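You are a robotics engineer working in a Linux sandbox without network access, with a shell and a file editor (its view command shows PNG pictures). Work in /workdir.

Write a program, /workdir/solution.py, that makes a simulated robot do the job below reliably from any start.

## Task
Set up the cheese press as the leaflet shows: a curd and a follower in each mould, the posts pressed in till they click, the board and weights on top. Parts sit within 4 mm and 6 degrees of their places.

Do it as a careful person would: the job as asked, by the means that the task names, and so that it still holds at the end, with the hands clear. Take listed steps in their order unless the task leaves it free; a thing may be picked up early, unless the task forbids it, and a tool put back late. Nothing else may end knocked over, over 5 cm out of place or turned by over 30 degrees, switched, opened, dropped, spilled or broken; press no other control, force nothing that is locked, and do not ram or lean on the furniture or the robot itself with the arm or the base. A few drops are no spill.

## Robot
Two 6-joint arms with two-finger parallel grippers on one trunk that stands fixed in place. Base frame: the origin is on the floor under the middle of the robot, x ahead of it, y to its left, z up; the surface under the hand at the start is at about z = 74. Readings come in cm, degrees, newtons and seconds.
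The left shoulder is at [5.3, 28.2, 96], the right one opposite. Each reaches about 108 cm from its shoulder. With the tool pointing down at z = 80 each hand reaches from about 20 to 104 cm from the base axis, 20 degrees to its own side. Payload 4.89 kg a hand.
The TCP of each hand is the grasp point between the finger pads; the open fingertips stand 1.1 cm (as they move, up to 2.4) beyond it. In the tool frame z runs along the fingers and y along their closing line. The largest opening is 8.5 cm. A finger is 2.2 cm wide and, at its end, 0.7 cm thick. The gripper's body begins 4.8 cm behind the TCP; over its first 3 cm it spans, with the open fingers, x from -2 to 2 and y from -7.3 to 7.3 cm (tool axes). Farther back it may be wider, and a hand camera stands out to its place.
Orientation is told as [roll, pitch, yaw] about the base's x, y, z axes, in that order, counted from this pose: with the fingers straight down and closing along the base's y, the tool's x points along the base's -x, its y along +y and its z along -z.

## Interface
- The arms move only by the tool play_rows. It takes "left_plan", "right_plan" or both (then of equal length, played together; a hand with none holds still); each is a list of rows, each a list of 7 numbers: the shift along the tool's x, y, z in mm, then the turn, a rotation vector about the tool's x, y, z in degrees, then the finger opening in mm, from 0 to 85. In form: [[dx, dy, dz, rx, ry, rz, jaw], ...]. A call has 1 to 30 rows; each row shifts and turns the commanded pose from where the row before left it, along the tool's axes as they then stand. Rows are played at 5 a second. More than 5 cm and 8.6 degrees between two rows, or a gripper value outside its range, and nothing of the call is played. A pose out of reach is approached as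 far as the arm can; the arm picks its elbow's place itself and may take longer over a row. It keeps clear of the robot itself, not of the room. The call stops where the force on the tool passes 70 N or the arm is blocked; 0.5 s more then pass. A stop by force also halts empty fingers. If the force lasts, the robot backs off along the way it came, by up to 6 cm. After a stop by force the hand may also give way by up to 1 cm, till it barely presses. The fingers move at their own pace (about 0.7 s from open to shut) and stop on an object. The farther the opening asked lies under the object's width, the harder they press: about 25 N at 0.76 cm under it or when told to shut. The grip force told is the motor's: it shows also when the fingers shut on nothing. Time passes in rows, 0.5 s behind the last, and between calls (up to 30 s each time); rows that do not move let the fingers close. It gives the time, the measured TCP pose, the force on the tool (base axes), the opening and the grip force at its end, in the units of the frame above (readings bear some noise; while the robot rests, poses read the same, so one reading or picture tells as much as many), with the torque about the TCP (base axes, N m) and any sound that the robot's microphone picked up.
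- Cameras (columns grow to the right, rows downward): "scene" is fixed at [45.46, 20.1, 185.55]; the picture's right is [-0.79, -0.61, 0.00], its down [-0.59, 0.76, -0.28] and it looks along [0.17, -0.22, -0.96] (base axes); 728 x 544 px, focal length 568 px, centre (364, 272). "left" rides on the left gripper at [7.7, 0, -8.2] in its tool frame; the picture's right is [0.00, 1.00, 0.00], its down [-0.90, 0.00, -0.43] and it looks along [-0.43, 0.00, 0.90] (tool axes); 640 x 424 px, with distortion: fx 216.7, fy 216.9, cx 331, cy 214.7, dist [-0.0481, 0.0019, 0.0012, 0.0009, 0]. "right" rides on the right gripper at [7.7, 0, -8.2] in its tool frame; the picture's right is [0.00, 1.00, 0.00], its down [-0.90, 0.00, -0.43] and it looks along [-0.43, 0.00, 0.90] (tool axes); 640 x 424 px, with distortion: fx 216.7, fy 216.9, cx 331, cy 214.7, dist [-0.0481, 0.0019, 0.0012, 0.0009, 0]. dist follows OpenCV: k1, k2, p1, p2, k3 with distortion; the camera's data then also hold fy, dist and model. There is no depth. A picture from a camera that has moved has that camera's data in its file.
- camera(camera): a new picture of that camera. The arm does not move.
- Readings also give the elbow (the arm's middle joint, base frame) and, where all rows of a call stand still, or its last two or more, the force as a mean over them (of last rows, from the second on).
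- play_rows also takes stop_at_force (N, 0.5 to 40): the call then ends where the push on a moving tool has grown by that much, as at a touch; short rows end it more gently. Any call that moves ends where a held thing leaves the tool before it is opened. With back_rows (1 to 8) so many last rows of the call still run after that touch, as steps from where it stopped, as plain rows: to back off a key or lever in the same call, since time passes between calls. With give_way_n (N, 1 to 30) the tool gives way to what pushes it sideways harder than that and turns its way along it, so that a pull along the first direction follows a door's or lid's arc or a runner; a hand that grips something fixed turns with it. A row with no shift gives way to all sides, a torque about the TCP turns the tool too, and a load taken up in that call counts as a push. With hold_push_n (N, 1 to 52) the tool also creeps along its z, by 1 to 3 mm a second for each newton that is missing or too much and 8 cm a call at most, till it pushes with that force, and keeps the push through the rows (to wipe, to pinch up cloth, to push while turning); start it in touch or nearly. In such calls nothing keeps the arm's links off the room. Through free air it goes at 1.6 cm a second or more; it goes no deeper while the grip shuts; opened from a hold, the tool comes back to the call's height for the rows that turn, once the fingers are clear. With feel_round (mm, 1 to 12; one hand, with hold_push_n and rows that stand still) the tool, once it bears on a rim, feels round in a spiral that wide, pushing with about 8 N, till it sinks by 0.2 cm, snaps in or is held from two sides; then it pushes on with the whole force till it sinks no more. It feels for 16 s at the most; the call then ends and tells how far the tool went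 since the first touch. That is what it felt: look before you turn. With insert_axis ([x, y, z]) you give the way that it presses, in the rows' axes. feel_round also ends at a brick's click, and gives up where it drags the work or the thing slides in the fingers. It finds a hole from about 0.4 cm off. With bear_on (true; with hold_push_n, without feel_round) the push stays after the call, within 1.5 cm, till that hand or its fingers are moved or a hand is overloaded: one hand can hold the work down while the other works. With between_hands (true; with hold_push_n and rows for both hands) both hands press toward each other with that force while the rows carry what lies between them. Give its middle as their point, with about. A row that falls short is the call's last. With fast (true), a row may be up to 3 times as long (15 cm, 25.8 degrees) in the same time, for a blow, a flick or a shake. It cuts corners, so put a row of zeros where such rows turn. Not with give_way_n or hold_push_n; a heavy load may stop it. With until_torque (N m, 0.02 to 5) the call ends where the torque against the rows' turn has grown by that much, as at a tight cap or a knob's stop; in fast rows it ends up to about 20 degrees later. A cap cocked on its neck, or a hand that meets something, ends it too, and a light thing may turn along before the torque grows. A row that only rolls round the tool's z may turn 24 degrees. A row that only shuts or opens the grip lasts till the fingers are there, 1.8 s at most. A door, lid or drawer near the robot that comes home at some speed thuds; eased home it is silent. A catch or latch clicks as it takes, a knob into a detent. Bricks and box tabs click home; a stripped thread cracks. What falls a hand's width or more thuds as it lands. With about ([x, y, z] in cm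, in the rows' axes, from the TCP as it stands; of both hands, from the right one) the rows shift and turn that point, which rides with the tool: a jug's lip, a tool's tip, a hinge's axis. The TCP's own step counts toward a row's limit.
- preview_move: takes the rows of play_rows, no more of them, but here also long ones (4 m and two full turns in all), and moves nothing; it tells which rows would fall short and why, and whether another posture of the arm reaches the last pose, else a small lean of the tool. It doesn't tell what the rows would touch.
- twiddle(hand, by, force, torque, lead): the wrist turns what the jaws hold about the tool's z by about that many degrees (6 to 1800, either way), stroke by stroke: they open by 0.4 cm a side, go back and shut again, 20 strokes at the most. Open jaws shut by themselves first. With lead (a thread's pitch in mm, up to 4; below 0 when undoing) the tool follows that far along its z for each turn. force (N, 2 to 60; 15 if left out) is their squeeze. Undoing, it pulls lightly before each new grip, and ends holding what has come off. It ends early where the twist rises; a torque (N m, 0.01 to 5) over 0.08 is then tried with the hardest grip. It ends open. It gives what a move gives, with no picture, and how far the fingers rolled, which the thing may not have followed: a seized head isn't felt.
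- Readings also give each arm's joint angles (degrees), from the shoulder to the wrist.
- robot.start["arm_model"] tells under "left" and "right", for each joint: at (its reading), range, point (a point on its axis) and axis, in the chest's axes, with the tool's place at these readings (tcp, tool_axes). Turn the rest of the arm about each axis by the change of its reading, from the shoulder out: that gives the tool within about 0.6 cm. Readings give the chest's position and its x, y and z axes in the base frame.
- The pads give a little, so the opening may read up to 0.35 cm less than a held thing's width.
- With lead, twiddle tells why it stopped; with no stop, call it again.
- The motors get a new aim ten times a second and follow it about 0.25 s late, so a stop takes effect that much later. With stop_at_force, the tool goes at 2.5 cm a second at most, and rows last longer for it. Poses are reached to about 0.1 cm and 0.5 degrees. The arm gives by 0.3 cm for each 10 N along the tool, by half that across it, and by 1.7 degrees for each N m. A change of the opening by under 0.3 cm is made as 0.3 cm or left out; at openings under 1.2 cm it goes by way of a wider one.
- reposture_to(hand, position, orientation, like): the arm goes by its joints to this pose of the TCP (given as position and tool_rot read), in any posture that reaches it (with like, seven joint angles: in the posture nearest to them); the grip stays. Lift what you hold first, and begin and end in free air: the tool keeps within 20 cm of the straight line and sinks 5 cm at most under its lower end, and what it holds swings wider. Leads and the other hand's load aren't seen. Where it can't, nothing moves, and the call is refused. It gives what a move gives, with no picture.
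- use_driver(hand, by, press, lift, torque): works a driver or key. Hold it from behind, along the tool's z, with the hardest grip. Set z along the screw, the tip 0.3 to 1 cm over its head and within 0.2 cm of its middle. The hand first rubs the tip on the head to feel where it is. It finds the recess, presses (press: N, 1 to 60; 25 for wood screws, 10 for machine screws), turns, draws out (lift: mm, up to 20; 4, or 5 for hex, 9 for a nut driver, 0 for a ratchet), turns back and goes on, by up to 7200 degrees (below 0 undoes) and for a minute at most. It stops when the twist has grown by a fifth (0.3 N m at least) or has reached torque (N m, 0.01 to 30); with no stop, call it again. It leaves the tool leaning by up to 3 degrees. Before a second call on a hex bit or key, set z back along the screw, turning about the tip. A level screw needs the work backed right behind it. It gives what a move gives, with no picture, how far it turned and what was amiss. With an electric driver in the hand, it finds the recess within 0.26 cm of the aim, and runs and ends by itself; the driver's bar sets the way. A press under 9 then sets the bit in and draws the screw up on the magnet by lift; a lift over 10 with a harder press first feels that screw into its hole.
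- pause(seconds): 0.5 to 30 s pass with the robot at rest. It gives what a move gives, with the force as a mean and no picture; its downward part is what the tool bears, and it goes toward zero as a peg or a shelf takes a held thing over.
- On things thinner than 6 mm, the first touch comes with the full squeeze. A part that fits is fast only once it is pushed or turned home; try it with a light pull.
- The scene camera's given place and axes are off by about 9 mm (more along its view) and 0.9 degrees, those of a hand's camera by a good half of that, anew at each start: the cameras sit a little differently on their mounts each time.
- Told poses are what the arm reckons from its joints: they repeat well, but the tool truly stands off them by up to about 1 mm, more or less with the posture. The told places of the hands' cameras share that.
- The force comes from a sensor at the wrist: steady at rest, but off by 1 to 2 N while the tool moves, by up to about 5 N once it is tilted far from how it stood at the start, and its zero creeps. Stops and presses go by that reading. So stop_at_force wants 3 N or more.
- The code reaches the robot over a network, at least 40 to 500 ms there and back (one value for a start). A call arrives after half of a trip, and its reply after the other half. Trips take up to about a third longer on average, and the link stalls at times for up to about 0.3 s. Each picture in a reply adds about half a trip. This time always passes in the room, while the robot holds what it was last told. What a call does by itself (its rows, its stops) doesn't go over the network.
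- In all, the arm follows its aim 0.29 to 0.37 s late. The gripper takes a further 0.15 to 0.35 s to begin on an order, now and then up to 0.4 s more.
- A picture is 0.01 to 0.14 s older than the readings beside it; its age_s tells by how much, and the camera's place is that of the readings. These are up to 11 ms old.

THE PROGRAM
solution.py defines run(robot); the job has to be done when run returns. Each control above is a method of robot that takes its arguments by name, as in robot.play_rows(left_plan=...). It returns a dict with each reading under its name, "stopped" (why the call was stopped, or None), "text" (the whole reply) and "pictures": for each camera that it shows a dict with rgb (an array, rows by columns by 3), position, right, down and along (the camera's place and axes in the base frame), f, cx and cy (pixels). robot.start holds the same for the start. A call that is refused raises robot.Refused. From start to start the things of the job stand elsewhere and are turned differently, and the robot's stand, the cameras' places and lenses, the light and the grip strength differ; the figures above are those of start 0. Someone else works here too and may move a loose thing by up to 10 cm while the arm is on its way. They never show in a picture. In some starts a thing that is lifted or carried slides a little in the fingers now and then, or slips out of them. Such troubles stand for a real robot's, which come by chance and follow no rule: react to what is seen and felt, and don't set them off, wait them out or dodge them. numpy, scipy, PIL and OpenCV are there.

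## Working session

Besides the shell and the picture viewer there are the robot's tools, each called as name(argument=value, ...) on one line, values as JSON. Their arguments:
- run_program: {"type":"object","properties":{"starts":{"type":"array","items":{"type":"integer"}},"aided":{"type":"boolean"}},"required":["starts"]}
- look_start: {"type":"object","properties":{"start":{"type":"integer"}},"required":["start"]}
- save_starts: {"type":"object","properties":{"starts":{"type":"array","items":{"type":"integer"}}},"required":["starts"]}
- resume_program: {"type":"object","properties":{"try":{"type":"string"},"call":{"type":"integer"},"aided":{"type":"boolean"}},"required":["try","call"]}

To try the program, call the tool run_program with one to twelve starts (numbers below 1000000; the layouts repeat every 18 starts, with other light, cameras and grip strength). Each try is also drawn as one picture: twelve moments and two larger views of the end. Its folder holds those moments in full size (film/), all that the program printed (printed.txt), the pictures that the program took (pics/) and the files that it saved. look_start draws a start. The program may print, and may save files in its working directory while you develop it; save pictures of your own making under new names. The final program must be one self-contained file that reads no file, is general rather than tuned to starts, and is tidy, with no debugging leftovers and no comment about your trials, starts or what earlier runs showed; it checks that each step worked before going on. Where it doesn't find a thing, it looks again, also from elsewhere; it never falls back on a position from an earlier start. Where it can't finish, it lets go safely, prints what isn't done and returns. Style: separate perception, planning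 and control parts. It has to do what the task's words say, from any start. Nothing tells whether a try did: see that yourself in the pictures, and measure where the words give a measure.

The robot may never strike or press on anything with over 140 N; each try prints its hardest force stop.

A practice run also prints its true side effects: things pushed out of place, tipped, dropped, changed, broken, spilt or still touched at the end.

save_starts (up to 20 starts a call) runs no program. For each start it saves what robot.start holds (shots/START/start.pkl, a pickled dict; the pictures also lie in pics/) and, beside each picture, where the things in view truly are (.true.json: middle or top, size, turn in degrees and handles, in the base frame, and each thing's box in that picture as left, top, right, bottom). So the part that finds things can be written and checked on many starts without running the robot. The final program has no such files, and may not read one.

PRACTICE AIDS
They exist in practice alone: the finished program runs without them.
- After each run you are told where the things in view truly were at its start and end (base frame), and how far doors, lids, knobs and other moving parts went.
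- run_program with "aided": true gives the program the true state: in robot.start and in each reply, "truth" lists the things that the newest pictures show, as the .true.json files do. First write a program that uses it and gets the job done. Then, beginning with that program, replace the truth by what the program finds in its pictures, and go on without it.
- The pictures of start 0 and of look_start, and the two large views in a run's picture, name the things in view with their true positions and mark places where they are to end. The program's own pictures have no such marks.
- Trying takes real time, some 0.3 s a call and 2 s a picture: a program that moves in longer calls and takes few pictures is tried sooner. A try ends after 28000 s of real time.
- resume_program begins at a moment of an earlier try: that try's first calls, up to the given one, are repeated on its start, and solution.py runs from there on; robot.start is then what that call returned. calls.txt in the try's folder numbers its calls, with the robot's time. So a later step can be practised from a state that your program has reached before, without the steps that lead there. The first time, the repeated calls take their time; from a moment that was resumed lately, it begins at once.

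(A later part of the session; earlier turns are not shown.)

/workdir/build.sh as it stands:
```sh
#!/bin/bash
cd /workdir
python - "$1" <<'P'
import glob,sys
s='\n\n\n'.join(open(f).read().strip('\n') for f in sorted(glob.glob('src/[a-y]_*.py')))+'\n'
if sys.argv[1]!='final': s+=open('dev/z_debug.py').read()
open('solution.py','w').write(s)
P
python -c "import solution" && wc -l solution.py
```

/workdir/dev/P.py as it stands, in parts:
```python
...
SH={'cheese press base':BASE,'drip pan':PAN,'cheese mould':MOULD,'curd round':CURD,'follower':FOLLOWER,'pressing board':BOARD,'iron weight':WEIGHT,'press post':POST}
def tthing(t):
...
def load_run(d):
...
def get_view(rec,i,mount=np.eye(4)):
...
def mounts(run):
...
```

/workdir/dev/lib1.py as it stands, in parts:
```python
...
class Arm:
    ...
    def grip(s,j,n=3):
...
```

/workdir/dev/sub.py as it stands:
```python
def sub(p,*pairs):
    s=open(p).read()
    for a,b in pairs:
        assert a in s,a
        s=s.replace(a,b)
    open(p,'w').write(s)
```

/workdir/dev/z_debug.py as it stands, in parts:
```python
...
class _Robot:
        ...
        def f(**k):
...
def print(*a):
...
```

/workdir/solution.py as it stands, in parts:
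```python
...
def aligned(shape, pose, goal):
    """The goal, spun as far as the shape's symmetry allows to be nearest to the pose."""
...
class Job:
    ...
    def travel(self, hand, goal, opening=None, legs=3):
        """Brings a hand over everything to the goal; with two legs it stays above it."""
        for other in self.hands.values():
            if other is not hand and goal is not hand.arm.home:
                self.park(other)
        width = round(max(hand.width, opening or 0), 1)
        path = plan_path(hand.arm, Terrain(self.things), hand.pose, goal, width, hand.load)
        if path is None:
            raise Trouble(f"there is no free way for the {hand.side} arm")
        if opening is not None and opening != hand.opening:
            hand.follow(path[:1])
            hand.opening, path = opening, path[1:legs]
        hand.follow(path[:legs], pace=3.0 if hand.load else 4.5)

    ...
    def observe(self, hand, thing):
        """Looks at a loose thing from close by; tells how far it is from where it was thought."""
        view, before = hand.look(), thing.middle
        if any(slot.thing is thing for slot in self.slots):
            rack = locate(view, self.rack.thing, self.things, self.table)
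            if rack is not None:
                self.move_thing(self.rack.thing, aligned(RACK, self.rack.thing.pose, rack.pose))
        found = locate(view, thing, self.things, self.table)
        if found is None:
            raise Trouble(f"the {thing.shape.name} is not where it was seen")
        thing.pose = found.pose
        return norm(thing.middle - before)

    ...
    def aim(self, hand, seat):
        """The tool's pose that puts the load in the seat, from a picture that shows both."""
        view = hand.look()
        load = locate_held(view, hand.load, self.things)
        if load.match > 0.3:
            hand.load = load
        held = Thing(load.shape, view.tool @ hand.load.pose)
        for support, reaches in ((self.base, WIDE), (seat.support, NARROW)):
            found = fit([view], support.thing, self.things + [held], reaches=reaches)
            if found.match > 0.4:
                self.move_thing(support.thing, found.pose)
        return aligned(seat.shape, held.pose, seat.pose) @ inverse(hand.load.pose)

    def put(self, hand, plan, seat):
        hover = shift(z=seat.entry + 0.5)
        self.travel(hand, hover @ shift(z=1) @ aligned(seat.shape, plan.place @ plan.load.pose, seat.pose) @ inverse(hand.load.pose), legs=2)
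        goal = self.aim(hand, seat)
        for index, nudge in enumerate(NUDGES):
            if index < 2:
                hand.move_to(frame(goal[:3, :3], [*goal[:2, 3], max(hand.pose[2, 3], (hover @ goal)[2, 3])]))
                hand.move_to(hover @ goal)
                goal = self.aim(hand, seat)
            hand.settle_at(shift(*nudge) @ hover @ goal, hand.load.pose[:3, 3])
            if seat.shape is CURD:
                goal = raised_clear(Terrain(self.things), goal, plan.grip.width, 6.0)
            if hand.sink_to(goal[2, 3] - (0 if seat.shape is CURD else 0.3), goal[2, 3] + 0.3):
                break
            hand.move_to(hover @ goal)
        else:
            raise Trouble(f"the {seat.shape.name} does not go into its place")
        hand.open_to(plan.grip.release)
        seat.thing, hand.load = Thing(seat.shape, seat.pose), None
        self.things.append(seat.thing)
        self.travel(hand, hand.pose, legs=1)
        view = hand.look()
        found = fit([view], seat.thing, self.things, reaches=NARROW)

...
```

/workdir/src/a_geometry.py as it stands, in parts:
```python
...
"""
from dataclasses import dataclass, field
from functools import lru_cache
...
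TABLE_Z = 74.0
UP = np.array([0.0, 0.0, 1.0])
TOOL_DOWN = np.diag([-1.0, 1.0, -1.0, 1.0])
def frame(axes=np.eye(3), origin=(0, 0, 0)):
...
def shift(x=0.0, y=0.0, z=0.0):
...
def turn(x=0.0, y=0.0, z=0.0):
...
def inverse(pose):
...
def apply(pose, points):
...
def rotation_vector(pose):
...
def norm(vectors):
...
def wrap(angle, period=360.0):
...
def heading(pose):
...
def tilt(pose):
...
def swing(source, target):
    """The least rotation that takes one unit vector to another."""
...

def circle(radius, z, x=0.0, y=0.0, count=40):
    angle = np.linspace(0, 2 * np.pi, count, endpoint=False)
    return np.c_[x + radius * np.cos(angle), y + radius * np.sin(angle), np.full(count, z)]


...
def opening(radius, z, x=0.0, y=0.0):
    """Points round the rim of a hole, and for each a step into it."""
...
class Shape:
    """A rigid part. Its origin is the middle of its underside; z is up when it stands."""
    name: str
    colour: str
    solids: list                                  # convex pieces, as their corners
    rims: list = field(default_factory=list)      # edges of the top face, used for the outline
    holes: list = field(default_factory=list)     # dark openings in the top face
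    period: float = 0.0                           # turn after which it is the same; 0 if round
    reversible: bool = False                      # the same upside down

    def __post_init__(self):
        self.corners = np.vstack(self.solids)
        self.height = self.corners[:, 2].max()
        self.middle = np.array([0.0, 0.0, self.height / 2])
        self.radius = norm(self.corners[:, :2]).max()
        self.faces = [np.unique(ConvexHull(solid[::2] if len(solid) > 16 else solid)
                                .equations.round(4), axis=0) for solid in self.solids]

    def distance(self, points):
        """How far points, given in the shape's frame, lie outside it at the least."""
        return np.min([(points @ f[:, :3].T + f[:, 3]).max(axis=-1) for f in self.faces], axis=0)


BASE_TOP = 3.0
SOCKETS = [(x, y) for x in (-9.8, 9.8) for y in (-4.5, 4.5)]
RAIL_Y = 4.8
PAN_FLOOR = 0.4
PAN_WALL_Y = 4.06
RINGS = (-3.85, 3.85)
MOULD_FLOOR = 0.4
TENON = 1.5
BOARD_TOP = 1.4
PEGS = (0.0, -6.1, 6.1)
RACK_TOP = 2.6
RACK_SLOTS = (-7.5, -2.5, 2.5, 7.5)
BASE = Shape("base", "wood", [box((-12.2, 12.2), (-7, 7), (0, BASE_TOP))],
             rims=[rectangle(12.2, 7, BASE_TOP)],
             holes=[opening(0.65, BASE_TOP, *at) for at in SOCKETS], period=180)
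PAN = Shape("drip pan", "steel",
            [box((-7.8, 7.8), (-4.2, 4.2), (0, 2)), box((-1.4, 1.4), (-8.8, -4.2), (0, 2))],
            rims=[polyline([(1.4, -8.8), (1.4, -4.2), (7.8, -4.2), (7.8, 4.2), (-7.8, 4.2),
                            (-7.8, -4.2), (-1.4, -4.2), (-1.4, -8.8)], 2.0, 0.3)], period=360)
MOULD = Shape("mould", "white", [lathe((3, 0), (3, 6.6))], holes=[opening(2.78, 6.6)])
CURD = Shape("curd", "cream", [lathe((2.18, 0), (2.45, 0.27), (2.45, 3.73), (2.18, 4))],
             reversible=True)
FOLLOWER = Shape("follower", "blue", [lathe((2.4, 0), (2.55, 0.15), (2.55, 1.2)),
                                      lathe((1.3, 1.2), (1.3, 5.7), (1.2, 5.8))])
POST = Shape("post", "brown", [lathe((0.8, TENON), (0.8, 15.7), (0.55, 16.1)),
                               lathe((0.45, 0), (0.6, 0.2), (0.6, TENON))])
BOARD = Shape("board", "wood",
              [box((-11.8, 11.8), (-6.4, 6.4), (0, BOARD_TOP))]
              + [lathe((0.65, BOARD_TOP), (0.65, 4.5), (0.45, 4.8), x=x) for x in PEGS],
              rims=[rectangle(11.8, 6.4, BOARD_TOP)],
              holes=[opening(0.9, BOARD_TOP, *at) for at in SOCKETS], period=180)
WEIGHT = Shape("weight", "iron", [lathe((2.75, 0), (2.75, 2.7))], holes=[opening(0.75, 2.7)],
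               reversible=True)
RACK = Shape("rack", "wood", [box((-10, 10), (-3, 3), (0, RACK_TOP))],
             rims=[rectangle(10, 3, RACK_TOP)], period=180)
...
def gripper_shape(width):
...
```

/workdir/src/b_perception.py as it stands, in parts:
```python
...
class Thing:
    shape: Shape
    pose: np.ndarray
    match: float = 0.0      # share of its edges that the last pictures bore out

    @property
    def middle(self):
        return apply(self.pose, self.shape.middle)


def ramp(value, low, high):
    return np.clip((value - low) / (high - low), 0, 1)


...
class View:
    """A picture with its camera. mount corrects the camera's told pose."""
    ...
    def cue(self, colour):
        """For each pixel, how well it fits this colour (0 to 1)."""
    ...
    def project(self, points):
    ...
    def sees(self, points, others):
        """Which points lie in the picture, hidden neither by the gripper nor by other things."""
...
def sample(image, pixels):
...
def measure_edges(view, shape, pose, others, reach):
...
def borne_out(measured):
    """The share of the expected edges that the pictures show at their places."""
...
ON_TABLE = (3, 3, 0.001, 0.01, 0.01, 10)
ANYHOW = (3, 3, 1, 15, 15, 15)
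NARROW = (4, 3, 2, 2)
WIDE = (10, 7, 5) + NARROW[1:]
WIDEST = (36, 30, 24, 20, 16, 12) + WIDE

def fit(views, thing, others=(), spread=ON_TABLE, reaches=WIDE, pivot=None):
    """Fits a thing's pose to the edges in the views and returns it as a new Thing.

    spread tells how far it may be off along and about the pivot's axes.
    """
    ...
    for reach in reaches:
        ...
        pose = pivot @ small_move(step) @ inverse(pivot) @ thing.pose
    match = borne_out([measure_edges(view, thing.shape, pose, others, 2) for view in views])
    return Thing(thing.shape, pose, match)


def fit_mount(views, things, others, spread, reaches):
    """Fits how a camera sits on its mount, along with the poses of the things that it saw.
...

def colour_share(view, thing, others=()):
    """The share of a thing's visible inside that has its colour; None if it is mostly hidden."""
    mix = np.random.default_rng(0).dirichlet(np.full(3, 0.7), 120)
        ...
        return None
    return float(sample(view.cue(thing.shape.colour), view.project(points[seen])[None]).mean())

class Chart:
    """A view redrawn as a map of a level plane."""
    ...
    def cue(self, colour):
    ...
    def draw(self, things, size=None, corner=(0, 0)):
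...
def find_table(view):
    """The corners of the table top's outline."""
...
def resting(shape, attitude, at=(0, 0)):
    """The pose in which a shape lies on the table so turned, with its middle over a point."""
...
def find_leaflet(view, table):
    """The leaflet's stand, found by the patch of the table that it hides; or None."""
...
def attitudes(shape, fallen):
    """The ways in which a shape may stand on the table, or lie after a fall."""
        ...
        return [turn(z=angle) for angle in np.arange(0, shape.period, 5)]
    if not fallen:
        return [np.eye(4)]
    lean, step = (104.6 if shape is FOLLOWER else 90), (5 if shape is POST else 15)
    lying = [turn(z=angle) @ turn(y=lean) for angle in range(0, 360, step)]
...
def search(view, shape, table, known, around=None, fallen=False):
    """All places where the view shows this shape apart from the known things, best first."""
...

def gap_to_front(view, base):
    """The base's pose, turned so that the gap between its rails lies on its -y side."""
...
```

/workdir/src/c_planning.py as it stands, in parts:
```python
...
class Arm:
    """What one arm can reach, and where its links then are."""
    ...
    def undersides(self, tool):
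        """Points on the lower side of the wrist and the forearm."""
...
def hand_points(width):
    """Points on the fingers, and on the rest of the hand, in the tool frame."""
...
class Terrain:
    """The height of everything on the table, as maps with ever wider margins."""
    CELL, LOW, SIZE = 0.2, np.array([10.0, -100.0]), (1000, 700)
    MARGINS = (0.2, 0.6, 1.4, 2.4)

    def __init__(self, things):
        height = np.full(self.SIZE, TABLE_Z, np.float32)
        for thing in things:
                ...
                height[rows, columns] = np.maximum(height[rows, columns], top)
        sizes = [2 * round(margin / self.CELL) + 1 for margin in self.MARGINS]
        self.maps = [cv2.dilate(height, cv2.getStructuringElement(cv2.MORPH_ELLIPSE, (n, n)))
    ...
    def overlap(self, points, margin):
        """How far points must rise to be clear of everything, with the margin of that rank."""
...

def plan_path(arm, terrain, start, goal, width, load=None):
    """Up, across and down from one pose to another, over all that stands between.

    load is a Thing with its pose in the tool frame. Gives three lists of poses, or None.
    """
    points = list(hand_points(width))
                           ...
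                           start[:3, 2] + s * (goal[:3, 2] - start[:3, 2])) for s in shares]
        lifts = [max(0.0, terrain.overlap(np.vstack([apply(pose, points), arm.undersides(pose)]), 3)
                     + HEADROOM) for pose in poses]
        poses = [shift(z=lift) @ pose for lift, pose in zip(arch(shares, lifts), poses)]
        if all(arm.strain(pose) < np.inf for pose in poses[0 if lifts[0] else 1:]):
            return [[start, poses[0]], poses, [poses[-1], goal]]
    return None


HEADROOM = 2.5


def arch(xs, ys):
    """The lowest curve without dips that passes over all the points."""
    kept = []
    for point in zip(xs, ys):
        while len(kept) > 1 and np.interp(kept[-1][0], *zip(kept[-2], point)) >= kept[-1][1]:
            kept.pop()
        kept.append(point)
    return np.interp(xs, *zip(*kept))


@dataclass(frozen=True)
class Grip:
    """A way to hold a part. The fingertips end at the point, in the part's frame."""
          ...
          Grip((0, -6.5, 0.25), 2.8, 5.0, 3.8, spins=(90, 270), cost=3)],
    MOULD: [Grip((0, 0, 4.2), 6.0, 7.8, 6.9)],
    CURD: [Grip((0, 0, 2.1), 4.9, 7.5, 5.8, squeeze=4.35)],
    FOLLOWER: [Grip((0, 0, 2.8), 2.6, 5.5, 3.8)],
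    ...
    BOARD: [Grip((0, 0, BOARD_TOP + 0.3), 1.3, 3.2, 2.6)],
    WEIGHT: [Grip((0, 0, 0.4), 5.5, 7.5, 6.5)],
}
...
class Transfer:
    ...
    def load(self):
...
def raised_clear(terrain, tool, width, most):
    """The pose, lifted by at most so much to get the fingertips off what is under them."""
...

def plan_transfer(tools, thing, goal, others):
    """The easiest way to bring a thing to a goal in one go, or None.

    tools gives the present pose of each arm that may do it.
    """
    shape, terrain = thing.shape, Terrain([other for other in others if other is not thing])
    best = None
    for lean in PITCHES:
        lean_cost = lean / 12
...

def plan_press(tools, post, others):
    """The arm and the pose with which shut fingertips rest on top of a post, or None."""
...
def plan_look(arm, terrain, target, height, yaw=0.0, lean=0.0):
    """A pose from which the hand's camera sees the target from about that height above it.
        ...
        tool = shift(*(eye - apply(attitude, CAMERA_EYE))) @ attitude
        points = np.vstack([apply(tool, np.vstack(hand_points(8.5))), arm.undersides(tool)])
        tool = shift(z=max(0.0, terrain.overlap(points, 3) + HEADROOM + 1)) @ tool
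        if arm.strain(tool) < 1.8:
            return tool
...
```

```bash
cd /workdir && cp -r src src_v1 && python - <<'E'
import sys,re;sys.path.insert(0,'dev')
from sub import sub
# ---------------- geometry
sub('src/a_geometry.py',
('''def circle(radius, z,''','''def aligned(period, pose, goal):
    """The goal, spun by whole periods (freely if the period is 0) to be nearest to the pose."""
    relative = inverse(goal) @ pose
    spin = heading(swing(relative[:3, 2], UP) @ relative)
    return goal @ turn(z=spin - wrap(spin, period) if period else spin)


def circle(radius, z,'''),
('RAIL_Y = 4.8\n',''),
('''    reversible: bool = False                      # the same upside down
''',''),
('''(2.18, 4))],
             reversible=True)''','(2.18, 4))])'),
('''holes=[opening(0.75, 2.7)],
               reversible=True)''','holes=[opening(0.75, 2.7)])'),
('''                period=360)


def fingertip''','''                period=360)
STOCK = {BASE: 1, BOARD: 1, RACK: 1, PAN: 1, CURD: 2, MOULD: 2, FOLLOWER: 2, WEIGHT: 3, POST: 4}


def fingertip'''))
# ---------------- perception
s=open('src/b_perception.py').read()
s=s[:s.index('def gap_to_front')]+'''def gap_to_front(views, base):
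    """The base's pose, turned so that the gap between its rails lies on its -y side."""
    def rail_contrast(side):
        grid = np.stack(np.meshgrid(np.linspace(-1.2, 1.2, 7), side * np.linspace(3.4, 6.2, 15),
                                    [BASE_TOP + 0.3]), axis=-1)[:, :, 0]
        points = apply(base.pose, grid)
        profiles = [sample(view.rgb, view.project(points)).mean(axis=(1, 2))
                    for view in views if view.sees(points.reshape(-1, 3), []).all()]
        return np.median([(np.linspace(p[0], p[-1], 15) - p).max() for p in profiles] or [0])
    return base.pose if rail_contrast(1) > rail_contrast(-1) else base.pose @ turn(z=180)


def locate(view, thing, others):
    """A thing's pose in a close view, at or near where it was thought to be."""
    others = [other for other in others if other is not thing]
    best = fit([view], thing, others)
    for spread, reaches in ((ON_TABLE, WIDER), (ANYHOW, WIDE)):
        if best.match < 0.8:
            other = fit([view], best, others, spread, reaches)
            best = other if other.match > best.match + 0.15 else best
    return best


def locate_held(view, load, pads, others):
    """The pose in the tool frame of what the fingers hold; it may have slid between the pads."""
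    def fitted(start, spread):
        thing = Thing(load.shape, view.tool @ pads @ start @ inverse(pads) @ load.pose)
        return fit([view], thing, others, (*spread, 5 if load.shape.period else 0.01),
                   pivot=view.tool @ pads)

    best = fitted(np.eye(4), (0.1, 0.1, 0.01, 0.5, 0.5))
    for slides, freedom in (((0,), 0.05), ((0, 1), 1)):
        if best.match < 0.75:
            other = max((fitted(shift(z=slide) @ turn(y=angle), (freedom, 0.1, freedom, 0.5, 10))
                         for slide in slides for angle in range(-18, 19, 6)), key=lambda t: t.match)
            best = other if other.match > best.match + 0.15 else best
    return replace(best, pose=inverse(view.tool) @ best.pose)


def is_gone(view, thing, others):
    """Whether the view shows that a thing is no longer at its place."""
    own, green = (colour_share(view, thing, others, colour) for colour in (None, "table"))
    if own is None or (own > 0.25 and green < 0.25):
        return False
    return fit([view], thing, others, reaches=NARROW).match < 0.4


def shows_curd(view, mould):
    """Whether a curd shows through the mould's opening."""
    disc = np.vstack([circle(radius, MOULD.height) for radius in (0.6, 1.2, 1.8, 2.4)])
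    points = apply(mould.pose, disc)
    points = points[view.sees(points, [])]
    return len(points) > 20 and sample(view.cue("cream"), view.project(points)[None]).mean() > 0.3


@dataclass(eq=False)
class Seat:
    """A place for a part, in the frame of the part that gives it its position."""
    shape: Shape
    offset: np.ndarray
    entry: float = 0.0          # how far above the seat the part first meets its guides
    support: "Seat" = None
    thing: Thing = None

    @property
    def pose(self):
        return self.offset if self.support is None else self.support.thing.pose @ self.offset

    def inspect(self, view, others):
        """The part as a close view shows it at this seat (or None), and whether it sits right."""
        thing = Thing(self.shape, self.pose)
        if self.shape is CURD and self.support is not None:
            return (thing, True) if shows_curd(view, self.support.thing) else (None, False)
        found = locate(view, thing, others)
        if self.shape is PAN:
            free = fit([view], found, others, ANYHOW)
            if tilt(free.pose) > 1.3 or free.pose[2, 3] > self.pose[2, 3] + 0.35:
                return (free if free.match > 0.4 else None), False
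        if found.match < 0.4:
            return None, False
        error = inverse(self.pose) @ found.pose
        return found, norm(error[:2, 3]) < 0.4 and tilt(error) < 5


def press_seats(base):
    """The seats of the press in the leaflet's order, the far ones of each kind first."""
    def remoteness(spot):
        return -norm(apply(base.thing.pose, [*spot, 0])[:2])

    pan = Seat(PAN, shift(z=BASE_TOP), 0.6, base)
    rings = sorted(((x, 0) for x in RINGS), key=remoteness)
    moulds = [Seat(MOULD, shift(*at, PAN_FLOOR), PAN.height - PAN_FLOOR, pan) for at in rings]
    fillings = [Seat(shape, shift(z=z), MOULD.height - z, mould) for shape, z in (
        (CURD, MOULD_FLOOR), (FOLLOWER, MOULD_FLOOR + CURD.height)) for mould in moulds]
    posts = [Seat(POST, shift(*at, BASE_TOP - TENON), TENON, base)
             for at in sorted(SOCKETS, key=remoteness)]
    stack = BASE_TOP + PAN_FLOOR + MOULD_FLOOR + CURD.height + FOLLOWER.height
    board = Seat(BOARD, shift(z=stack), BASE_TOP - TENON + POST.height - stack, base)
    weights = [Seat(WEIGHT, shift(x, 0, BOARD_TOP), BOARD.height - BOARD_TOP, board) for x in PEGS]
    return [pan] + moulds + fillings + posts + [board] + weights


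def clash(one, other):
    """Whether two things would take up the same room."""
    def reaches_into(a, b):
        core = 0.8 * np.vstack([a.shape.solids[0], a.shape.middle]) + 0.2 * a.shape.middle
        return b.shape.distance(apply(inverse(b.pose) @ a.pose, core)).min() < -0.2
    return reaches_into(one, other) or reaches_into(other, one)


class Bench:
    """What is known of the table and the things on it."""

    def __init__(self, view):
        self.table = find_table(view)
        leaflet = find_leaflet(view, self.table)
        self.things = [leaflet] if leaflet else []
        self.base = Seat(BASE, np.eye(4))
        self.seats = []
        self.add_missing(view)

    def loose(self, *shapes):
        seated = [seat.thing for seat in self.seats]
        return [thing for thing in self.things if thing.shape in shapes and thing not in seated]

    def missing(self):
        return [shape for shape, count in STOCK.items()
                if sum(thing.shape is shape for thing in self.things) < count]

    def move(self, thing, pose):
        """Notes a new pose for a thing and for all that stands on it."""
        change = pose @ inverse(thing.pose)
        for seat in self.seats:
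            if seat.thing is not None and seat.support.thing is thing:
                self.move(seat.thing, change @ seat.thing.pose)
        thing.pose = pose

    def drop_gone(self, view):
        """Forgets the loose parts that have left their places, and returns them."""
        parts = self.loose(*(seat.shape for seat in self.seats))
        gone = [thing for thing in parts if is_gone(view, thing, self.things)]
        self.things = [thing for thing in self.things if thing not in gone]
        return gone

    def racked_posts(self):
        return [Thing(POST, rack.pose @ shift(x, 0, RACK_TOP - TENON))
                for rack in self.loose(RACK) for x in RACK_SLOTS]

    def add_missing(self, view):
        """Adds those of the missing things that the view shows, the plainest first."""
        for fallen, least in ((False, 0.65), (True, 0.35)):
            found = [thing for shape in self.missing() if shape is not POST or self.loose(RACK)
                     for thing in search(view, shape, self.table, self.things, fallen=fallen)]
            if POST in self.missing() and view.tool is not None:
                found += [fit([view], post, self.things) for post in self.racked_posts()]
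            for thing in sorted(found, key=lambda thing: -thing.match):
                if (thing.match > least and thing.shape in self.missing()
                        and not any(clash(thing, other) for other in self.things)):
                    self.add(thing)

    def add(self, thing):
        self.things.append(thing)
        if thing.shape is BASE:
            self.base.thing = thing
        if thing.shape is RACK:
            self.things += self.racked_posts()

    def follow_base(self, view):
        """Finds the base again if a view from afar shows that it was moved."""
        base = self.base.thing
        if base is None or not fit([view], base, self.things, reaches=NARROW[2:]).refuted:
            return
        others = [thing for thing in self.loose(*STOCK) if thing is not base]
        for found in search(view, BASE, self.table, others, around=base.middle)[:1]:
            self.move(base, aligned(BASE.period, base.pose, found.pose))

    def refit(self, view, seat, held=()):
        """Corrects the press's pose from a close view; tells whether it is still about there."""
        fits = []
        for support, reaches in ((self.base, WIDE), (seat.support, NARROW)):
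            fits.append(fit([view], support.thing, [*self.things, *held], reaches=reaches))
            if fits[-1].match > 0.5:
                self.move(support.thing, fits[-1].pose)
        return any(f.match > 0.5 for f in fits) or not any(f.refuted for f in fits)

    def free_spots(self, view, thing):
        """Places on the bare table where a thing could be set down, turned in various ways."""
        chart = Chart(view, self.table.min(0), self.table.max(0), TABLE_Z)
        bare = (chart.cue("table") > 0.3) | (cv2.dilate(chart.draw([thing]), np.ones((7, 7))) > 0)
        bare = cv2.morphologyEx(bare.astype(np.uint8), cv2.MORPH_CLOSE, np.ones((3, 3)))
        bare = cv2.erode(bare * chart.fill(self.table), np.ones((9, 9)), borderValue=0)
        ways = attitudes(thing.shape, fallen=False)[::6]
        spots = [resting(thing.shape, attitude, at)
                 for at in chart.points[::16, ::16][bare[::16, ::16] > 0] for attitude in ways]
        return [pose for pose in spots if bare[chart.draw([Thing(thing.shape, pose)]) > 0].all()]
'''
open('src/b_perception.py','w').write(s)
sub('src/a_geometry.py',('import dataclass, field','import dataclass, field, replace'))
sub('src/b_perception.py',
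('''    match: float = 0.0      # share of its edges that the last pictures bore out
''','''    match: float = 0.0      # share of its edges that the last pictures bore out
    shown: float = 0.0      # how many of its edge points they should have shown
'''),
('''        return apply(self.pose, self.shape.middle)
''','''        return apply(self.pose, self.shape.middle)

    @property
    def refuted(self):
        return self.shown > 40 and self.match < 0.5
'''),
('WIDEST = (36, 30, 24, 20, 16, 12) + WIDE','WIDER = (20, 16, 12) + WIDE\nWIDEST = (36, 30, 24) + WIDER'),
('ANYHOW = (3, 3, 1, 15, 15, 15)','ANYHOW = (3, 3, 1, 15, 15, 15)\nFIXED = (0.01,) * 6'),
('''    match = borne_out([measure_edges(view, thing.shape, pose, others, 2) for view in views])
    return Thing(thing.shape, pose, match)''','''    measured = [measure_edges(view, thing.shape, pose, others, 2) for view in views]
    return Thing(thing.shape, pose, borne_out(measured), sum(e.expected for e in measured))'''),
('''def colour_share(view, thing, others=()):
    """The share of a thing's visible inside that has its colour; None if it is mostly hidden."""''',
'''def colour_share(view, thing, others, colour=None):
    """The share of a thing that shows in its own or the given colour; None if mostly hidden."""'''),
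('''    return float(sample(view.cue(thing.shape.colour), view.project(points[seen])[None]).mean())''',
'''    cue = view.cue(colour or thing.shape.colour)
    return float(sample(cue, view.project(points[seen])[None]).mean())'''),
('''    if not fallen:
        return [np.eye(4)]
''','''    if not fallen and shape is not POST:
        return [np.eye(4)]
'''))
# ---------------- planning
sub('src/c_planning.py',
('''    """The height of everything on the table, as maps with ever wider margins."""''',
'''    """The height of everything on the table, as maps with ever wider margins.

    doubt is how far the things may stand from where they are thought to be.
    """'''),
('def __init__(self, things):\n        height','def __init__(self, things, doubt=0.0):\n        height'),
('''        sizes = [2 * round''','''        height = cv2.dilate(height, np.ones((2 * round(doubt / self.CELL) + 1,) * 2))
        sizes = [2 * round'''),
('''def plan_path(arm, terrain, start, goal, width, load=None):
    """Up, across and down from one pose to another, over all that stands between.

    load is a Thing with its pose in the tool frame. Gives three lists of poses, or None.
    """''','''HEADROOM = 2.5
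LOWEST_FLIGHT = TABLE_Z + 7.5       # clears any loose part, wherever it may have been moved


def lift_needed(arm, terrain, tool, points):
    """How far a pose must be raised to move about freely with these points of the tool frame."""
    points = np.vstack([apply(tool, points), arm.undersides(tool)])
    return max(0.0, terrain.overlap(points, 3) + HEADROOM, LOWEST_FLIGHT - points[:, 2].min())


def plan_path(arm, terrain, start, goal, width, load=None):
    """Up from one pose and across to above another, over all that stands between.

    load is a Thing with its pose in the tool frame. Gives two lists of poses, or None.
    """'''),
('''        lifts = [max(0.0, terrain.overlap(np.vstack([apply(pose, points), arm.undersides(pose)]), 3)
                     + HEADROOM) for pose in poses]
''','''        lifts = [lift_needed(arm, terrain, pose, points) for pose in poses]
'''),
('''return [[start, poses[0]], poses, [poses[-1], goal]]
    return None


HEADROOM = 2.5
''','''return [[start, poses[0]], poses]
    return None
'''),
('squeeze=4.35','squeeze=4.4'),
('MOULD: [Grip((0, 0, 4.2), 6.0, 7.8, 6.9)]','MOULD: [Grip((0, 0, 4.2), 6.0, 7.8, 6.9, squeeze=5.4)]'),
('Grip((0, 0, 0.4), 5.5','Grip((0, 0, 0.6), 5.5'),
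('''        points = np.vstack([apply(tool, np.vstack(hand_points(8.5))), arm.undersides(tool)])
        tool = shift(z=max(0.0, terrain.overlap(points, 3) + HEADROOM + 1)) @ tool
''','''        tool = shift(z=lift_needed(arm, terrain, tool, np.vstack(hand_points(8.5)))) @ tool
'''),
('''def plan_transfer(tools, thing, goal, others):
    """The easiest way to bring a thing to a goal in one go, or None.

    tools gives the present pose of each arm that may do it.
    """
    shape, terrain = thing.shape, Terrain([other for other in others if other is not thing])
    best = None
''','''def terrain_without(thing, things):
    return Terrain([other for other in things if other is not thing])


def plan_transfer(tools, thing, goal, terrain):
    """The easiest way to bring a thing to a goal in one go, or None.

    tools gives the present pose of each arm that may do it.
    """
    shape, best = thing.shape, None
'''),
('''def plan_press(''','''def plan_relay(tools, thing, goal, terrain, spots):
    """The best of the spots at which to set a thing down and take it anew, or None."""
    options = []
    for spot in sorted(spots, key=lambda spot: norm(spot[:2, 3] - (55, 0)))[:60]:
        onward = plan_transfer(tools, Thing(thing.shape, spot), goal, terrain)
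        first = onward and plan_transfer(tools, thing, spot, terrain)
        if first:
            options.append((first.cost + onward.cost, spot))
        if len(options) == 8:
            break
    return min(options, key=lambda option: option[0])[1] if options else None


def plan_press('''))
E
cat > src/d_control.py <<'E'
# =============================================================================
# Control
# =============================================================================

class Trouble(Exception):
    """A step did not go as planned."""


def between(start, end, share):
    position = start[:3, 3] + share * (end[:3, 3] - start[:3, 3])
    return frame((start @ turn(*share * rotation_vector(inverse(start) @ end)))[:3, :3], position)


def paced(poses, pace):
    """Poses along a path, one for each row, that start and end gently."""
    steps = [inverse(a) @ b for a, b in zip(poses, poses[1:])]
    run = np.cumsum([0] + [max(norm(step[:3, 3]) / pace, norm(rotation_vector(step)) / 7.5, 1e-6)
                           for step in steps])
    count = 1 if run[-1] < 0.3 else int(np.ceil(run[-1] + 2))
    speeds = np.minimum(np.minimum(np.arange(count), np.arange(count)[::-1]) + 0.5, 2)
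    marks = np.interp(np.cumsum(speeds) / speeds.sum() * run[-1], run, np.arange(len(poses)))
    indices = np.minimum(marks.astype(int), len(steps) - 1)
    return [between(poses[i], poses[i + 1], mark - i) for i, mark in zip(indices, marks)]


class Camera:
    def __init__(self, robot, name):
        self.robot, self.name, self.mount = robot, name, np.eye(4)
        self.first = View(robot.start["pictures"][name], self.mount)

    def look(self):
        picture = self.robot.camera(camera=self.name)["pictures"][self.name]
        return View(picture, self.mount, self.first.green)


class Hand:
    """Moves one arm and keeps its latest readings."""

    def __init__(self, robot, side):
        self.robot, self.side = robot, side
        self.arm = Arm(robot.start, side)
        self.camera = Camera(robot, side)
        self.load = None        # what it holds, with the pose in the tool frame
        self.load_width = 0.0
        self.clicked = False
        self._read(robot.start)
        self.opening = min(self.width, 8.5)
        self._camera_to_tool = inverse(self.camera.first.told) @ self.pose

    def _read(self, reply):
        axes = Rotation.from_euler("xyz", reply[f"{self.side}_tool_rot"], degrees=True).as_matrix()
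        self.pose = frame(axes, reply[f"{self.side}_position"]) @ TOOL_DOWN
        self.width = reply[f"{self.side}_gripper_width"]
        self.squeeze = reply[f"{self.side}_grasp_force"]
        self.clicked |= any(word in str(reply.get("heard", "")) for word in ("snap", "click"))
        if self.width < 0.5 * self.load_width or self.squeeze < 0.4:
            self.load = None

    def _play(self, poses, **options):
        """Plays one row for each pose; tells whether a touch that was asked for ended that."""
        steps = [inverse(a) @ b for a, b in zip([self.pose] + poses, poses)]
        rows = [[*map(float, 10 * step[:3, 3]), *map(float, rotation_vector(step)),
                 10.0 * self.opening] for step in steps]
        for first in range(0, len(rows), 30):
            plan = {f"{self.side}_plan": rows[first:first + 30]}
            try:
                reply = self.robot.play_rows(**plan, **options)
            except self.robot.Refused as refusal:
                raise Trouble(f"a move was refused: {refusal}") from refusal
            self._read(reply)
            if reply["stopped"] and "stop_at_force" in options and "force" in reply["stopped"]:
                return True
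            if reply["stopped"]:
                raise Trouble(f"a move was {reply['stopped']}")
        return False

    def follow(self, legs, pace=4.5):
        poses = [pose for leg in legs if not np.allclose(leg[0], leg[-1], atol=0.002)
                 for pose in paced(leg, pace)]
        self._play(poses + poses[-1:])

    def move_to(self, pose, pace=2.0):
        self.follow([[self.pose, pose]], pace)

    def rise(self, height, pace=2.0):
        self.move_to(shift(z=height) @ self.pose, pace)

    def adjust(self, pose, point):
        """Brings a point of the tool frame to its place at that pose; tells if it was close.

        A slight turn is left out, since the arm turns less exactly than it shifts.
        """
        error = apply(pose, point) - apply(self.pose, point)
        slight = norm(rotation_vector(inverse(self.pose) @ pose)) < 0.45
        self.move_to(shift(*error) @ self.pose if slight else pose)
        return slight and norm(error[:2]) < 0.2

    def feel_down(self, height, force, step=0.3):
        """Sinks slowly to a height; tells whether something stopped the tool on the way."""
        depth = self.pose[2, 3] - height
        depths = np.linspace(0, depth, 2 + int(abs(depth) / step))[1:]
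        return self._play([shift(z=-d) @ self.pose for d in depths], stop_at_force=force)

    def sink_to(self, height):
        """Lowers the tool till it bears, letting guides lead it; tells if that is at the height."""
        for _ in range(5):
            before = self.pose[2, 3]
            self.feel_down(height - 0.3, 6)
            if self.pose[2, 3] < height + 0.3 or self.pose[2, 3] > before - 0.06:
                break
        return self.pose[2, 3] < height + 0.3

    def rub(self, radius):
        """Goes once round a small circle while bearing down lightly."""
        ring = [shift(*point) @ self.pose for point in circle(radius, 0, count=16)]
        self._play([self.pose] + ring + ring[:2] + [self.pose],
                   hold_push_n=5, insert_axis=[*map(float, -self.pose[2, :3])])

    def press(self, force):
        """From a touch, pushes straight down with this force by loading the arm's spring."""
        touch, axis = self.pose, self.pose[:3, 2]
        give = -0.015 * force * (UP + axis[2] * axis)
        ramp_up = [shift(*share * give) @ touch for share in np.linspace(0, 1, 9)]
        self._play(ramp_up + ramp_up[-1:] * 2 + ramp_up[::-2])

    def open_to(self, opening):
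        self.opening, self.load = float(opening), None
        self._play([self.pose] * 2)

    def grasp(self, thing, grip):
        """Shuts the fingers on a thing; tells whether they have it."""
        self.open_to(grip.squeeze)
        if self.squeeze > 0.6 and max(grip.width - 0.8, 0.14) < self.width < grip.width + 0.35:
            self.load = Thing(thing.shape, inverse(self.pose) @ thing.pose)
            self.load_width = self.width
        return self.load is not None

    def look(self):
        view = self.camera.look()
        view.tool = self.pose = view.told @ self._camera_to_tool
        view.gripper = [Thing(gripper_shape(round(self.width, 1)), view.tool)]
        return view
E
cat > src/e_job.py <<'E'
# =============================================================================
# The job
# =============================================================================

CALIBRATION_LOOKS = [(26, 0, 0), (17, 80, 0), (17, 0, 30), (17, -80, 0), (15, 0, -10)]
ATTEMPTS = 7


class Job:
    def __init__(self, robot):
        self.overhead = Camera(robot, "scene")
        self.hands = {hand.arm: hand for hand in (Hand(robot, "left"), Hand(robot, "right"))}
        self.bench = None
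        self.doubt = 2.5        # how far off the map may be; 0 once the cameras are calibrated
        self.done = []          # the seats that are finished

    # ---- moving about ----

    def terrain(self):
        return Terrain(self.bench.things if self.bench else [], self.doubt)

    def tools(self):
        return {arm: hand.pose for arm, hand in self.hands.items()}

    def travel(self, hand, goal, opening=None):
        """Brings a hand over everything to the goal, or as near above it as there is room."""
        for other in self.hands.values():
            if other is not hand and goal is not hand.arm.home:
                self.park(other)
        width = round(max(hand.width, opening or 0), 1)
        path = plan_path(hand.arm, self.terrain(), hand.pose, goal, width, hand.load)
        if path is None:
            raise Trouble(f"there is no free way for the {hand.side} arm")
        if opening is not None and opening != hand.opening:
            hand.follow([path.pop(0)])
            hand.open_to(opening)
        hand.follow(path, pace=3.0 if hand.load else 4.5)

    def park(self, hand):
        if norm(hand.pose[:3, 3] - hand.arm.home[:3, 3]) > 3:
            self.travel(hand, hand.arm.home)

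    def look_at(self, hand, target, *how):
        pose = plan_look(hand.arm, self.terrain(), target, *how)
        if pose is None:
            return None
        self.travel(hand, pose, opening=8.5)
        return hand.look()

    # ---- finding things ----

    def overview(self):
        for hand in self.hands.values():
            self.park(hand)
        return self.overhead.look()

    def survey(self):
        """Brings the map up to date from above, then has the hands look for what is missing."""
        view = self.overview()
        if self.bench is None or not self.bench.seats:
            self.bench = Bench(view)
        else:
            self.bench.drop_gone(view)
            self.bench.follow_base(view)
            self.bench.add_missing(view)
        low, high = self.bench.table.min(0), self.bench.table.max(0)
        for across, ahead in product((0.12, 0.37, 0.63, 0.88), (0.3, 0.8)):
            if not self.bench.missing():
                break
            target = np.append(low + (high - low) * (ahead, across), TABLE_Z)
            hand = min(self.hands.values(), key=lambda hand: norm(hand.arm.shoulder - target))
            view = self.look_at(hand, target, 40)
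            if view is not None:
                self.bench.add_missing(view)

    def calibrate(self, hand):
        """Works out how a hand's camera and the overhead one sit, from views of the base."""
        base = self.bench.base.thing
        if base is None:
            raise Trouble("the base is nowhere to be seen")
        views = [self.look_at(hand, base.middle, *how) for how in CALIBRATION_LOOKS]
        views = [view for view in views if view is not None]
        found = views and search(views[0], BASE, self.bench.table, [], around=base.middle)
        if not found:
            raise Trouble("the base is not where it was seen")
        nearest = min(found, key=lambda thing: norm(thing.middle - base.middle))
        change = aligned(BASE.period, base.pose, nearest.pose) @ inverse(base.pose)
        things = [Thing(thing.shape, change @ thing.pose) for thing in self.bench.things]
        marks = [thing for shape in (BASE, BOARD) for thing in things if thing.shape is shape]
        others = [thing for thing in things if thing not in marks]
        mount, marks, agreement = fit_mount(views, marks, others, ON_TABLE, WIDEST)
        if min(agreement) < 0.55:
            raise Trouble("the views of the base do not agree")
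        hand.camera.mount = mount

        overview = self.overview()
        overview.pose = change @ overview.pose
        mount, _, agreement = fit_mount([overview], marks, others, FIXED, WIDE)
        if min(agreement) < 0.55:
            raise Trouble("the view from above does not agree with the close ones")
        self.overhead.mount, self.doubt = mount, 0.0
        self.survey()
        return gap_to_front(views, marks[0])

    # ---- the steps for one part ----

    def choose(self, seat):
        """The easiest part for a seat, and where it goes next: there, or to a better place."""
        parts = self.bench.loose(seat.shape)
        if not parts:
            raise Trouble(f"no {seat.shape.name} is to be seen")
        terrains = [terrain_without(part, self.bench.things) for part in parts]
        plans = [plan_transfer(self.tools(), part, seat.pose, terrain)
                 for part, terrain in zip(parts, terrains)]
        if any(plans):
            return min(filter(None, plans), key=lambda plan: plan.cost), seat
        view = self.overview()
        for part, terrain in zip(parts, terrains):
            spots = self.bench.free_spots(view, part)
            spot = plan_relay(self.tools(), part, seat.pose, terrain, spots)
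            if spot is not None:
                return plan_transfer(self.tools(), part, spot, terrain), Seat(seat.shape, spot)
        raise Trouble(f"no {seat.shape.name} can be brought to its place")

    def observe(self, hand, thing):
        """Looks at a loose thing from close by; tells how far it is from where it was thought."""
        view, before = hand.look(), thing.middle
        found = locate(view, thing, self.bench.things)
        if found.match < 0.45:
            self.bench.things.remove(thing)
            raise Trouble(f"the {thing.shape.name} is not where it was seen")
        thing.pose = found.pose
        for gone in self.bench.drop_gone(view):
            raise Trouble(f"a {gone.shape.name} has left its place")
        return norm(thing.middle - before)

    def pick(self, plan, seat):
        """Takes the plan's thing, following it if it is moved; gives the plan as carried out."""
        thing, name = plan.thing, plan.thing.shape.name
        for _ in range(4):
            hand = self.hands[plan.arm]
            self.travel(hand, plan.pick, plan.grip.approach)
            self.observe(hand, thing)
            terrain = terrain_without(thing, self.bench.things)
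            plan = plan_transfer({plan.arm: hand.pose}, thing, seat.pose, terrain)
            if plan is None:
                break
            hold = inverse(thing.pose) @ plan.pick
            self.travel(hand, plan.pick, plan.grip.approach)
            blocked = hand.feel_down(plan.pick[2, 3], 5, step=0.5)
            if self.observe(hand, thing) > 0.4:
                continue
            if blocked and hand.pose[2, 3] > plan.pick[2, 3] + 0.4:
                break
            spun = aligned(thing.shape.period, hand.pose @ inverse(hold), thing.pose)
            hand.adjust(spun @ hold, np.zeros(3))
            if not hand.grasp(thing, plan.grip):
                hand.open_to(plan.grip.approach)
                break
            self.bench.things.remove(thing)
            thing.pose = spun
            return replace(plan, pick=hand.pose)
        raise Trouble(f"the {name} could not be taken")

    def aim(self, hand, seat):
        """The tool's pose that puts the load in the seat, from a picture that shows both."""
        if hand.load is None:
            raise Trouble(f"the {seat.shape.name} has slipped out of the fingers")
        view = hand.look()
        pads = shift(z=fingertip(hand.width) - 0.9)
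        hand.load = locate_held(view, hand.load, pads, self.bench.things)
        if hand.load.match < 0.35:
            raise Trouble(f"the {seat.shape.name} has shifted in the fingers")
        held = Thing(seat.shape, view.tool @ hand.load.pose)
        if seat.support is not None and not self.bench.refit(view, seat, [held]):
            raise Trouble("the press is not where it was")
        return aligned(seat.shape.period, held.pose, seat.pose) @ inverse(hand.load.pose)

    def line_up(self, hand, seat):
        """Brings the load just over its guides; gives the tool's pose for the seated load."""
        for _ in range(5):
            goal = self.aim(hand, seat)
            hover = goal[2, 3] + seat.entry + 0.5
            high = hand.pose[2, 3] > hover + 0.4
            above = shift(z=max(hand.pose[2, 3], hover) - goal[2, 3]) @ goal
            if hand.adjust(above, hand.load.pose[:3, 3]) and not high:
                break
            if high and hand.feel_down(hover, 6, step=0.5):
                hand.rise(1)
        return goal

    def insert(self, hand, grip, seat):
        """Lowers the load into the seat; tells whether it went in."""
        goal = self.line_up(hand, seat)
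        if seat.shape is CURD:      # the fingers don't fit into a mould, so it slides the rest
            lowest = raised_clear(self.terrain(), goal, grip.width, 6.0)[2, 3]
            return not hand.feel_down(lowest, 4) or hand.pose[2, 3] < lowest + 0.6
        if hand.sink_to(goal[2, 3]) and (seat.shape is not PAN or seat.support is None):
            return True
        for radius in (0.25, 0.4) if seat.shape is PAN else (0.15, 0.28, 0.4):
            hand.rub(radius)
            if hand.sink_to(goal[2, 3]):
                return True
        return False

    def put(self, plan, seat):
        """Carries the load to the seat and lets go of it there."""
        hand = self.hands[plan.arm]
        hand.rise(2, pace=0.6)
        self.travel(hand, shift(z=seat.entry + 1.5) @ aligned(
            seat.shape.period, plan.place @ plan.load.pose, seat.pose) @ inverse(plan.load.pose))
        for _ in range(2):
            if self.insert(hand, plan.grip, seat):
                hand.open_to(plan.grip.release)
                return
            hand.rise(1.5)
        raise Trouble(f"the {seat.shape.name} does not go into its place")

    def put_back(self, plan):
        hand = self.hands[plan.arm]
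        self.travel(hand, plan.pick)
        hand.sink_to(plan.pick[2, 3])
        hand.open_to(plan.grip.approach)
        self.bench.things.append(plan.thing)

    def check(self, hand, seat):
        """Lifts the hand off a part that it has set down, and looks whether that sits right."""
        others, thing = list(self.bench.things), Thing(seat.shape, seat.pose)
        self.bench.things.append(thing)
        self.travel(hand, hand.pose)
        view = hand.look()
        if seat.support is not None:
            self.bench.refit(view, seat, [thing])
        found, right = seat.inspect(view, others)
        self.bench.things = others + [found] if found else others
        if not right:
            raise Trouble(f"the {seat.shape.name} does not sit right")
        seat.thing = found

    def press_home(self, post):
        """Presses a post down with shut fingertips till it clicks."""
        plan = plan_press(self.tools(), post, self.bench.things)
        if plan is None:
            raise Trouble("the top of a post is out of reach")
        hand, top = self.hands[plan[0]], plan[1]
        self.travel(hand, top, opening=0.0)
        hand.clicked = False
        for force in (50, 60):
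            if hand.feel_down(top[2, 3] - 0.6, 5) and not hand.clicked:
                hand.press(force)
            hand.rise(1)
            if hand.clicked:
                return
        raise Trouble("a post did not click")

    def fill(self, seat):
        """Brings a part to the seat, by way of a place on the table if need be."""
        clicked = False
        for _ in range(3):
            if seat.thing is not None:
                break
            plan, target = self.choose(seat)
            plan = self.pick(plan, target)
            hand = self.hands[plan.arm]
            hand.clicked = False
            try:
                self.put(plan, target)
            finally:
                if hand.load is not None:
                    self.put_back(plan)
            clicked = hand.clicked
            self.check(hand, target)
        if seat.thing is None:
            raise Trouble(f"the {seat.shape.name} cannot be brought to its place")
        if seat.shape is POST and not clicked:
            self.press_home(seat.thing)
        self.done.append(seat)

    # ---- the whole ----

    def let_go(self):
        """Sets down whatever the hands still hold, and lifts them clear."""
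        for hand in self.hands.values():
            if hand.load is not None:
                hand.feel_down(TABLE_Z + 2, 5)
                hand.open_to(min(hand.width + 1.5, 8.5))
            if hand.pose[2, 3] < hand.arm.home[2, 3] - 6:
                hand.rise(5)

    def insist(self, step, *arguments):
        """Runs a step; after any trouble it takes a fresh look at the table and tries again."""
        for attempt in range(ATTEMPTS):
            try:
                if attempt:
                    self.let_go()
                    self.survey()
                return step(*arguments)
            except Trouble as trouble:
                print(f"Trouble: {trouble}.")
        raise Trouble("a step failed too often")

    def build(self):
        self.insist(self.survey)
        for hand in self.hands.values():
            base_pose = self.insist(self.calibrate, hand)
        self.bench.base.thing.pose = base_pose
        self.bench.seats = press_seats(self.bench.base)
        for seat in self.bench.seats:
            self.insist(self.fill, seat)

    def withdraw(self):
        self.let_go()
        for hand in self.hands.values():
            self.park(hand)

    def report(self):
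        seats = self.bench.seats if self.bench else []
        left = [seat.shape.name for seat in seats if seat not in self.done]
        if seats and not left:
            return "The cheese press is set up."
        return f"Not done: {', '.join(left) or 'any part of the press'}."


def run(robot):
    job = Job(robot)
    for stage in (job.build, job.withdraw):
        try:
            stage()
        except Trouble as trouble:
            print(f"Stopped: {trouble}.")
    print(job.report())
E
./build.sh
cat > dev/t10.py <<'E'
exec(open('dev/P.py').read())
# stock-taking on recorded overhead views; pan/curd checks; false alarms of is_gone
for run in sys.argv[1:]:
    rec=load_run(run);M=mounts(run);cams=[i for i,r in enumerate(rec) if r[0]=='camera']
    for m in (np.eye(4),M['scene']):
        v=get_view(rec,cams[0],m);t0=time.time();b=Bench(v);T=[tthing(t) for t in v.truth if t['name'] in SH]
        err=[min(norm(t.middle-x.middle) for x in T if x.shape is t.shape) for t in b.things if t.shape in SH.values()]
        print(run,'missing',[s.name for s in b.missing()],'maxerr %.1f'%max(err),'minmatch %.2f'%min(t.match for t in b.things if t.shape is not POST),'%.1fs'%(time.time()-t0),'gone',[t.shape.name for t in b.things[1:] if is_gone(v,t,b.things)])
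E
python dev/t10.py 004_start0 005_start{1,2,3,4,5,6,7,8}
```

```text
1741 solution.py
004_start0 missing [] maxerr 2.1 minmatch 0.66 2.2s gone []
004_start0 missing [] maxerr 0.9 minmatch 0.66 2.1s gone []
005_start1 missing [] maxerr 2.9 minmatch 0.71 2.1s gone []
005_start1 missing [] maxerr 0.8 minmatch 0.71 2.2s gone []
005_start2 missing [] maxerr 4.1 minmatch 0.67 2.2s gone []
005_start2 missing [] maxerr 0.2 minmatch 0.77 2.2s gone []
005_start3 missing [] maxerr 2.0 minmatch 0.72 2.2s gone []
005_start3 missing [] maxerr 0.5 minmatch 0.70 2.1s gone []
005_start4 missing [] maxerr 2.3 minmatch 0.78 2.2s gone []
005_start4 missing [] maxerr 0.3 minmatch 0.78 2.2s gone []
005_start5 missing [] maxerr 2.7 minmatch 0.63 2.5s gone []
005_start5 missing [] maxerr 1.2 minmatch 0.65 2.3s gone []
005_start6 missing [] maxerr 1.7 minmatch 0.79 2.2s gone []
005_start6 missing [] maxerr 0.1 minmatch 0.80 2.1s gone []
005_start7 missing [] maxerr 3.2 minmatch 0.66 2.3s gone []
005_start7 missing [] maxerr 8.3 minmatch 0.76 2.3s gone []
005_start8 missing [] maxerr 3.2 minmatch 0.58 3.7s gone []
005_start8 missing [] maxerr 0.8 minmatch 0.70 2.6s gone []
```

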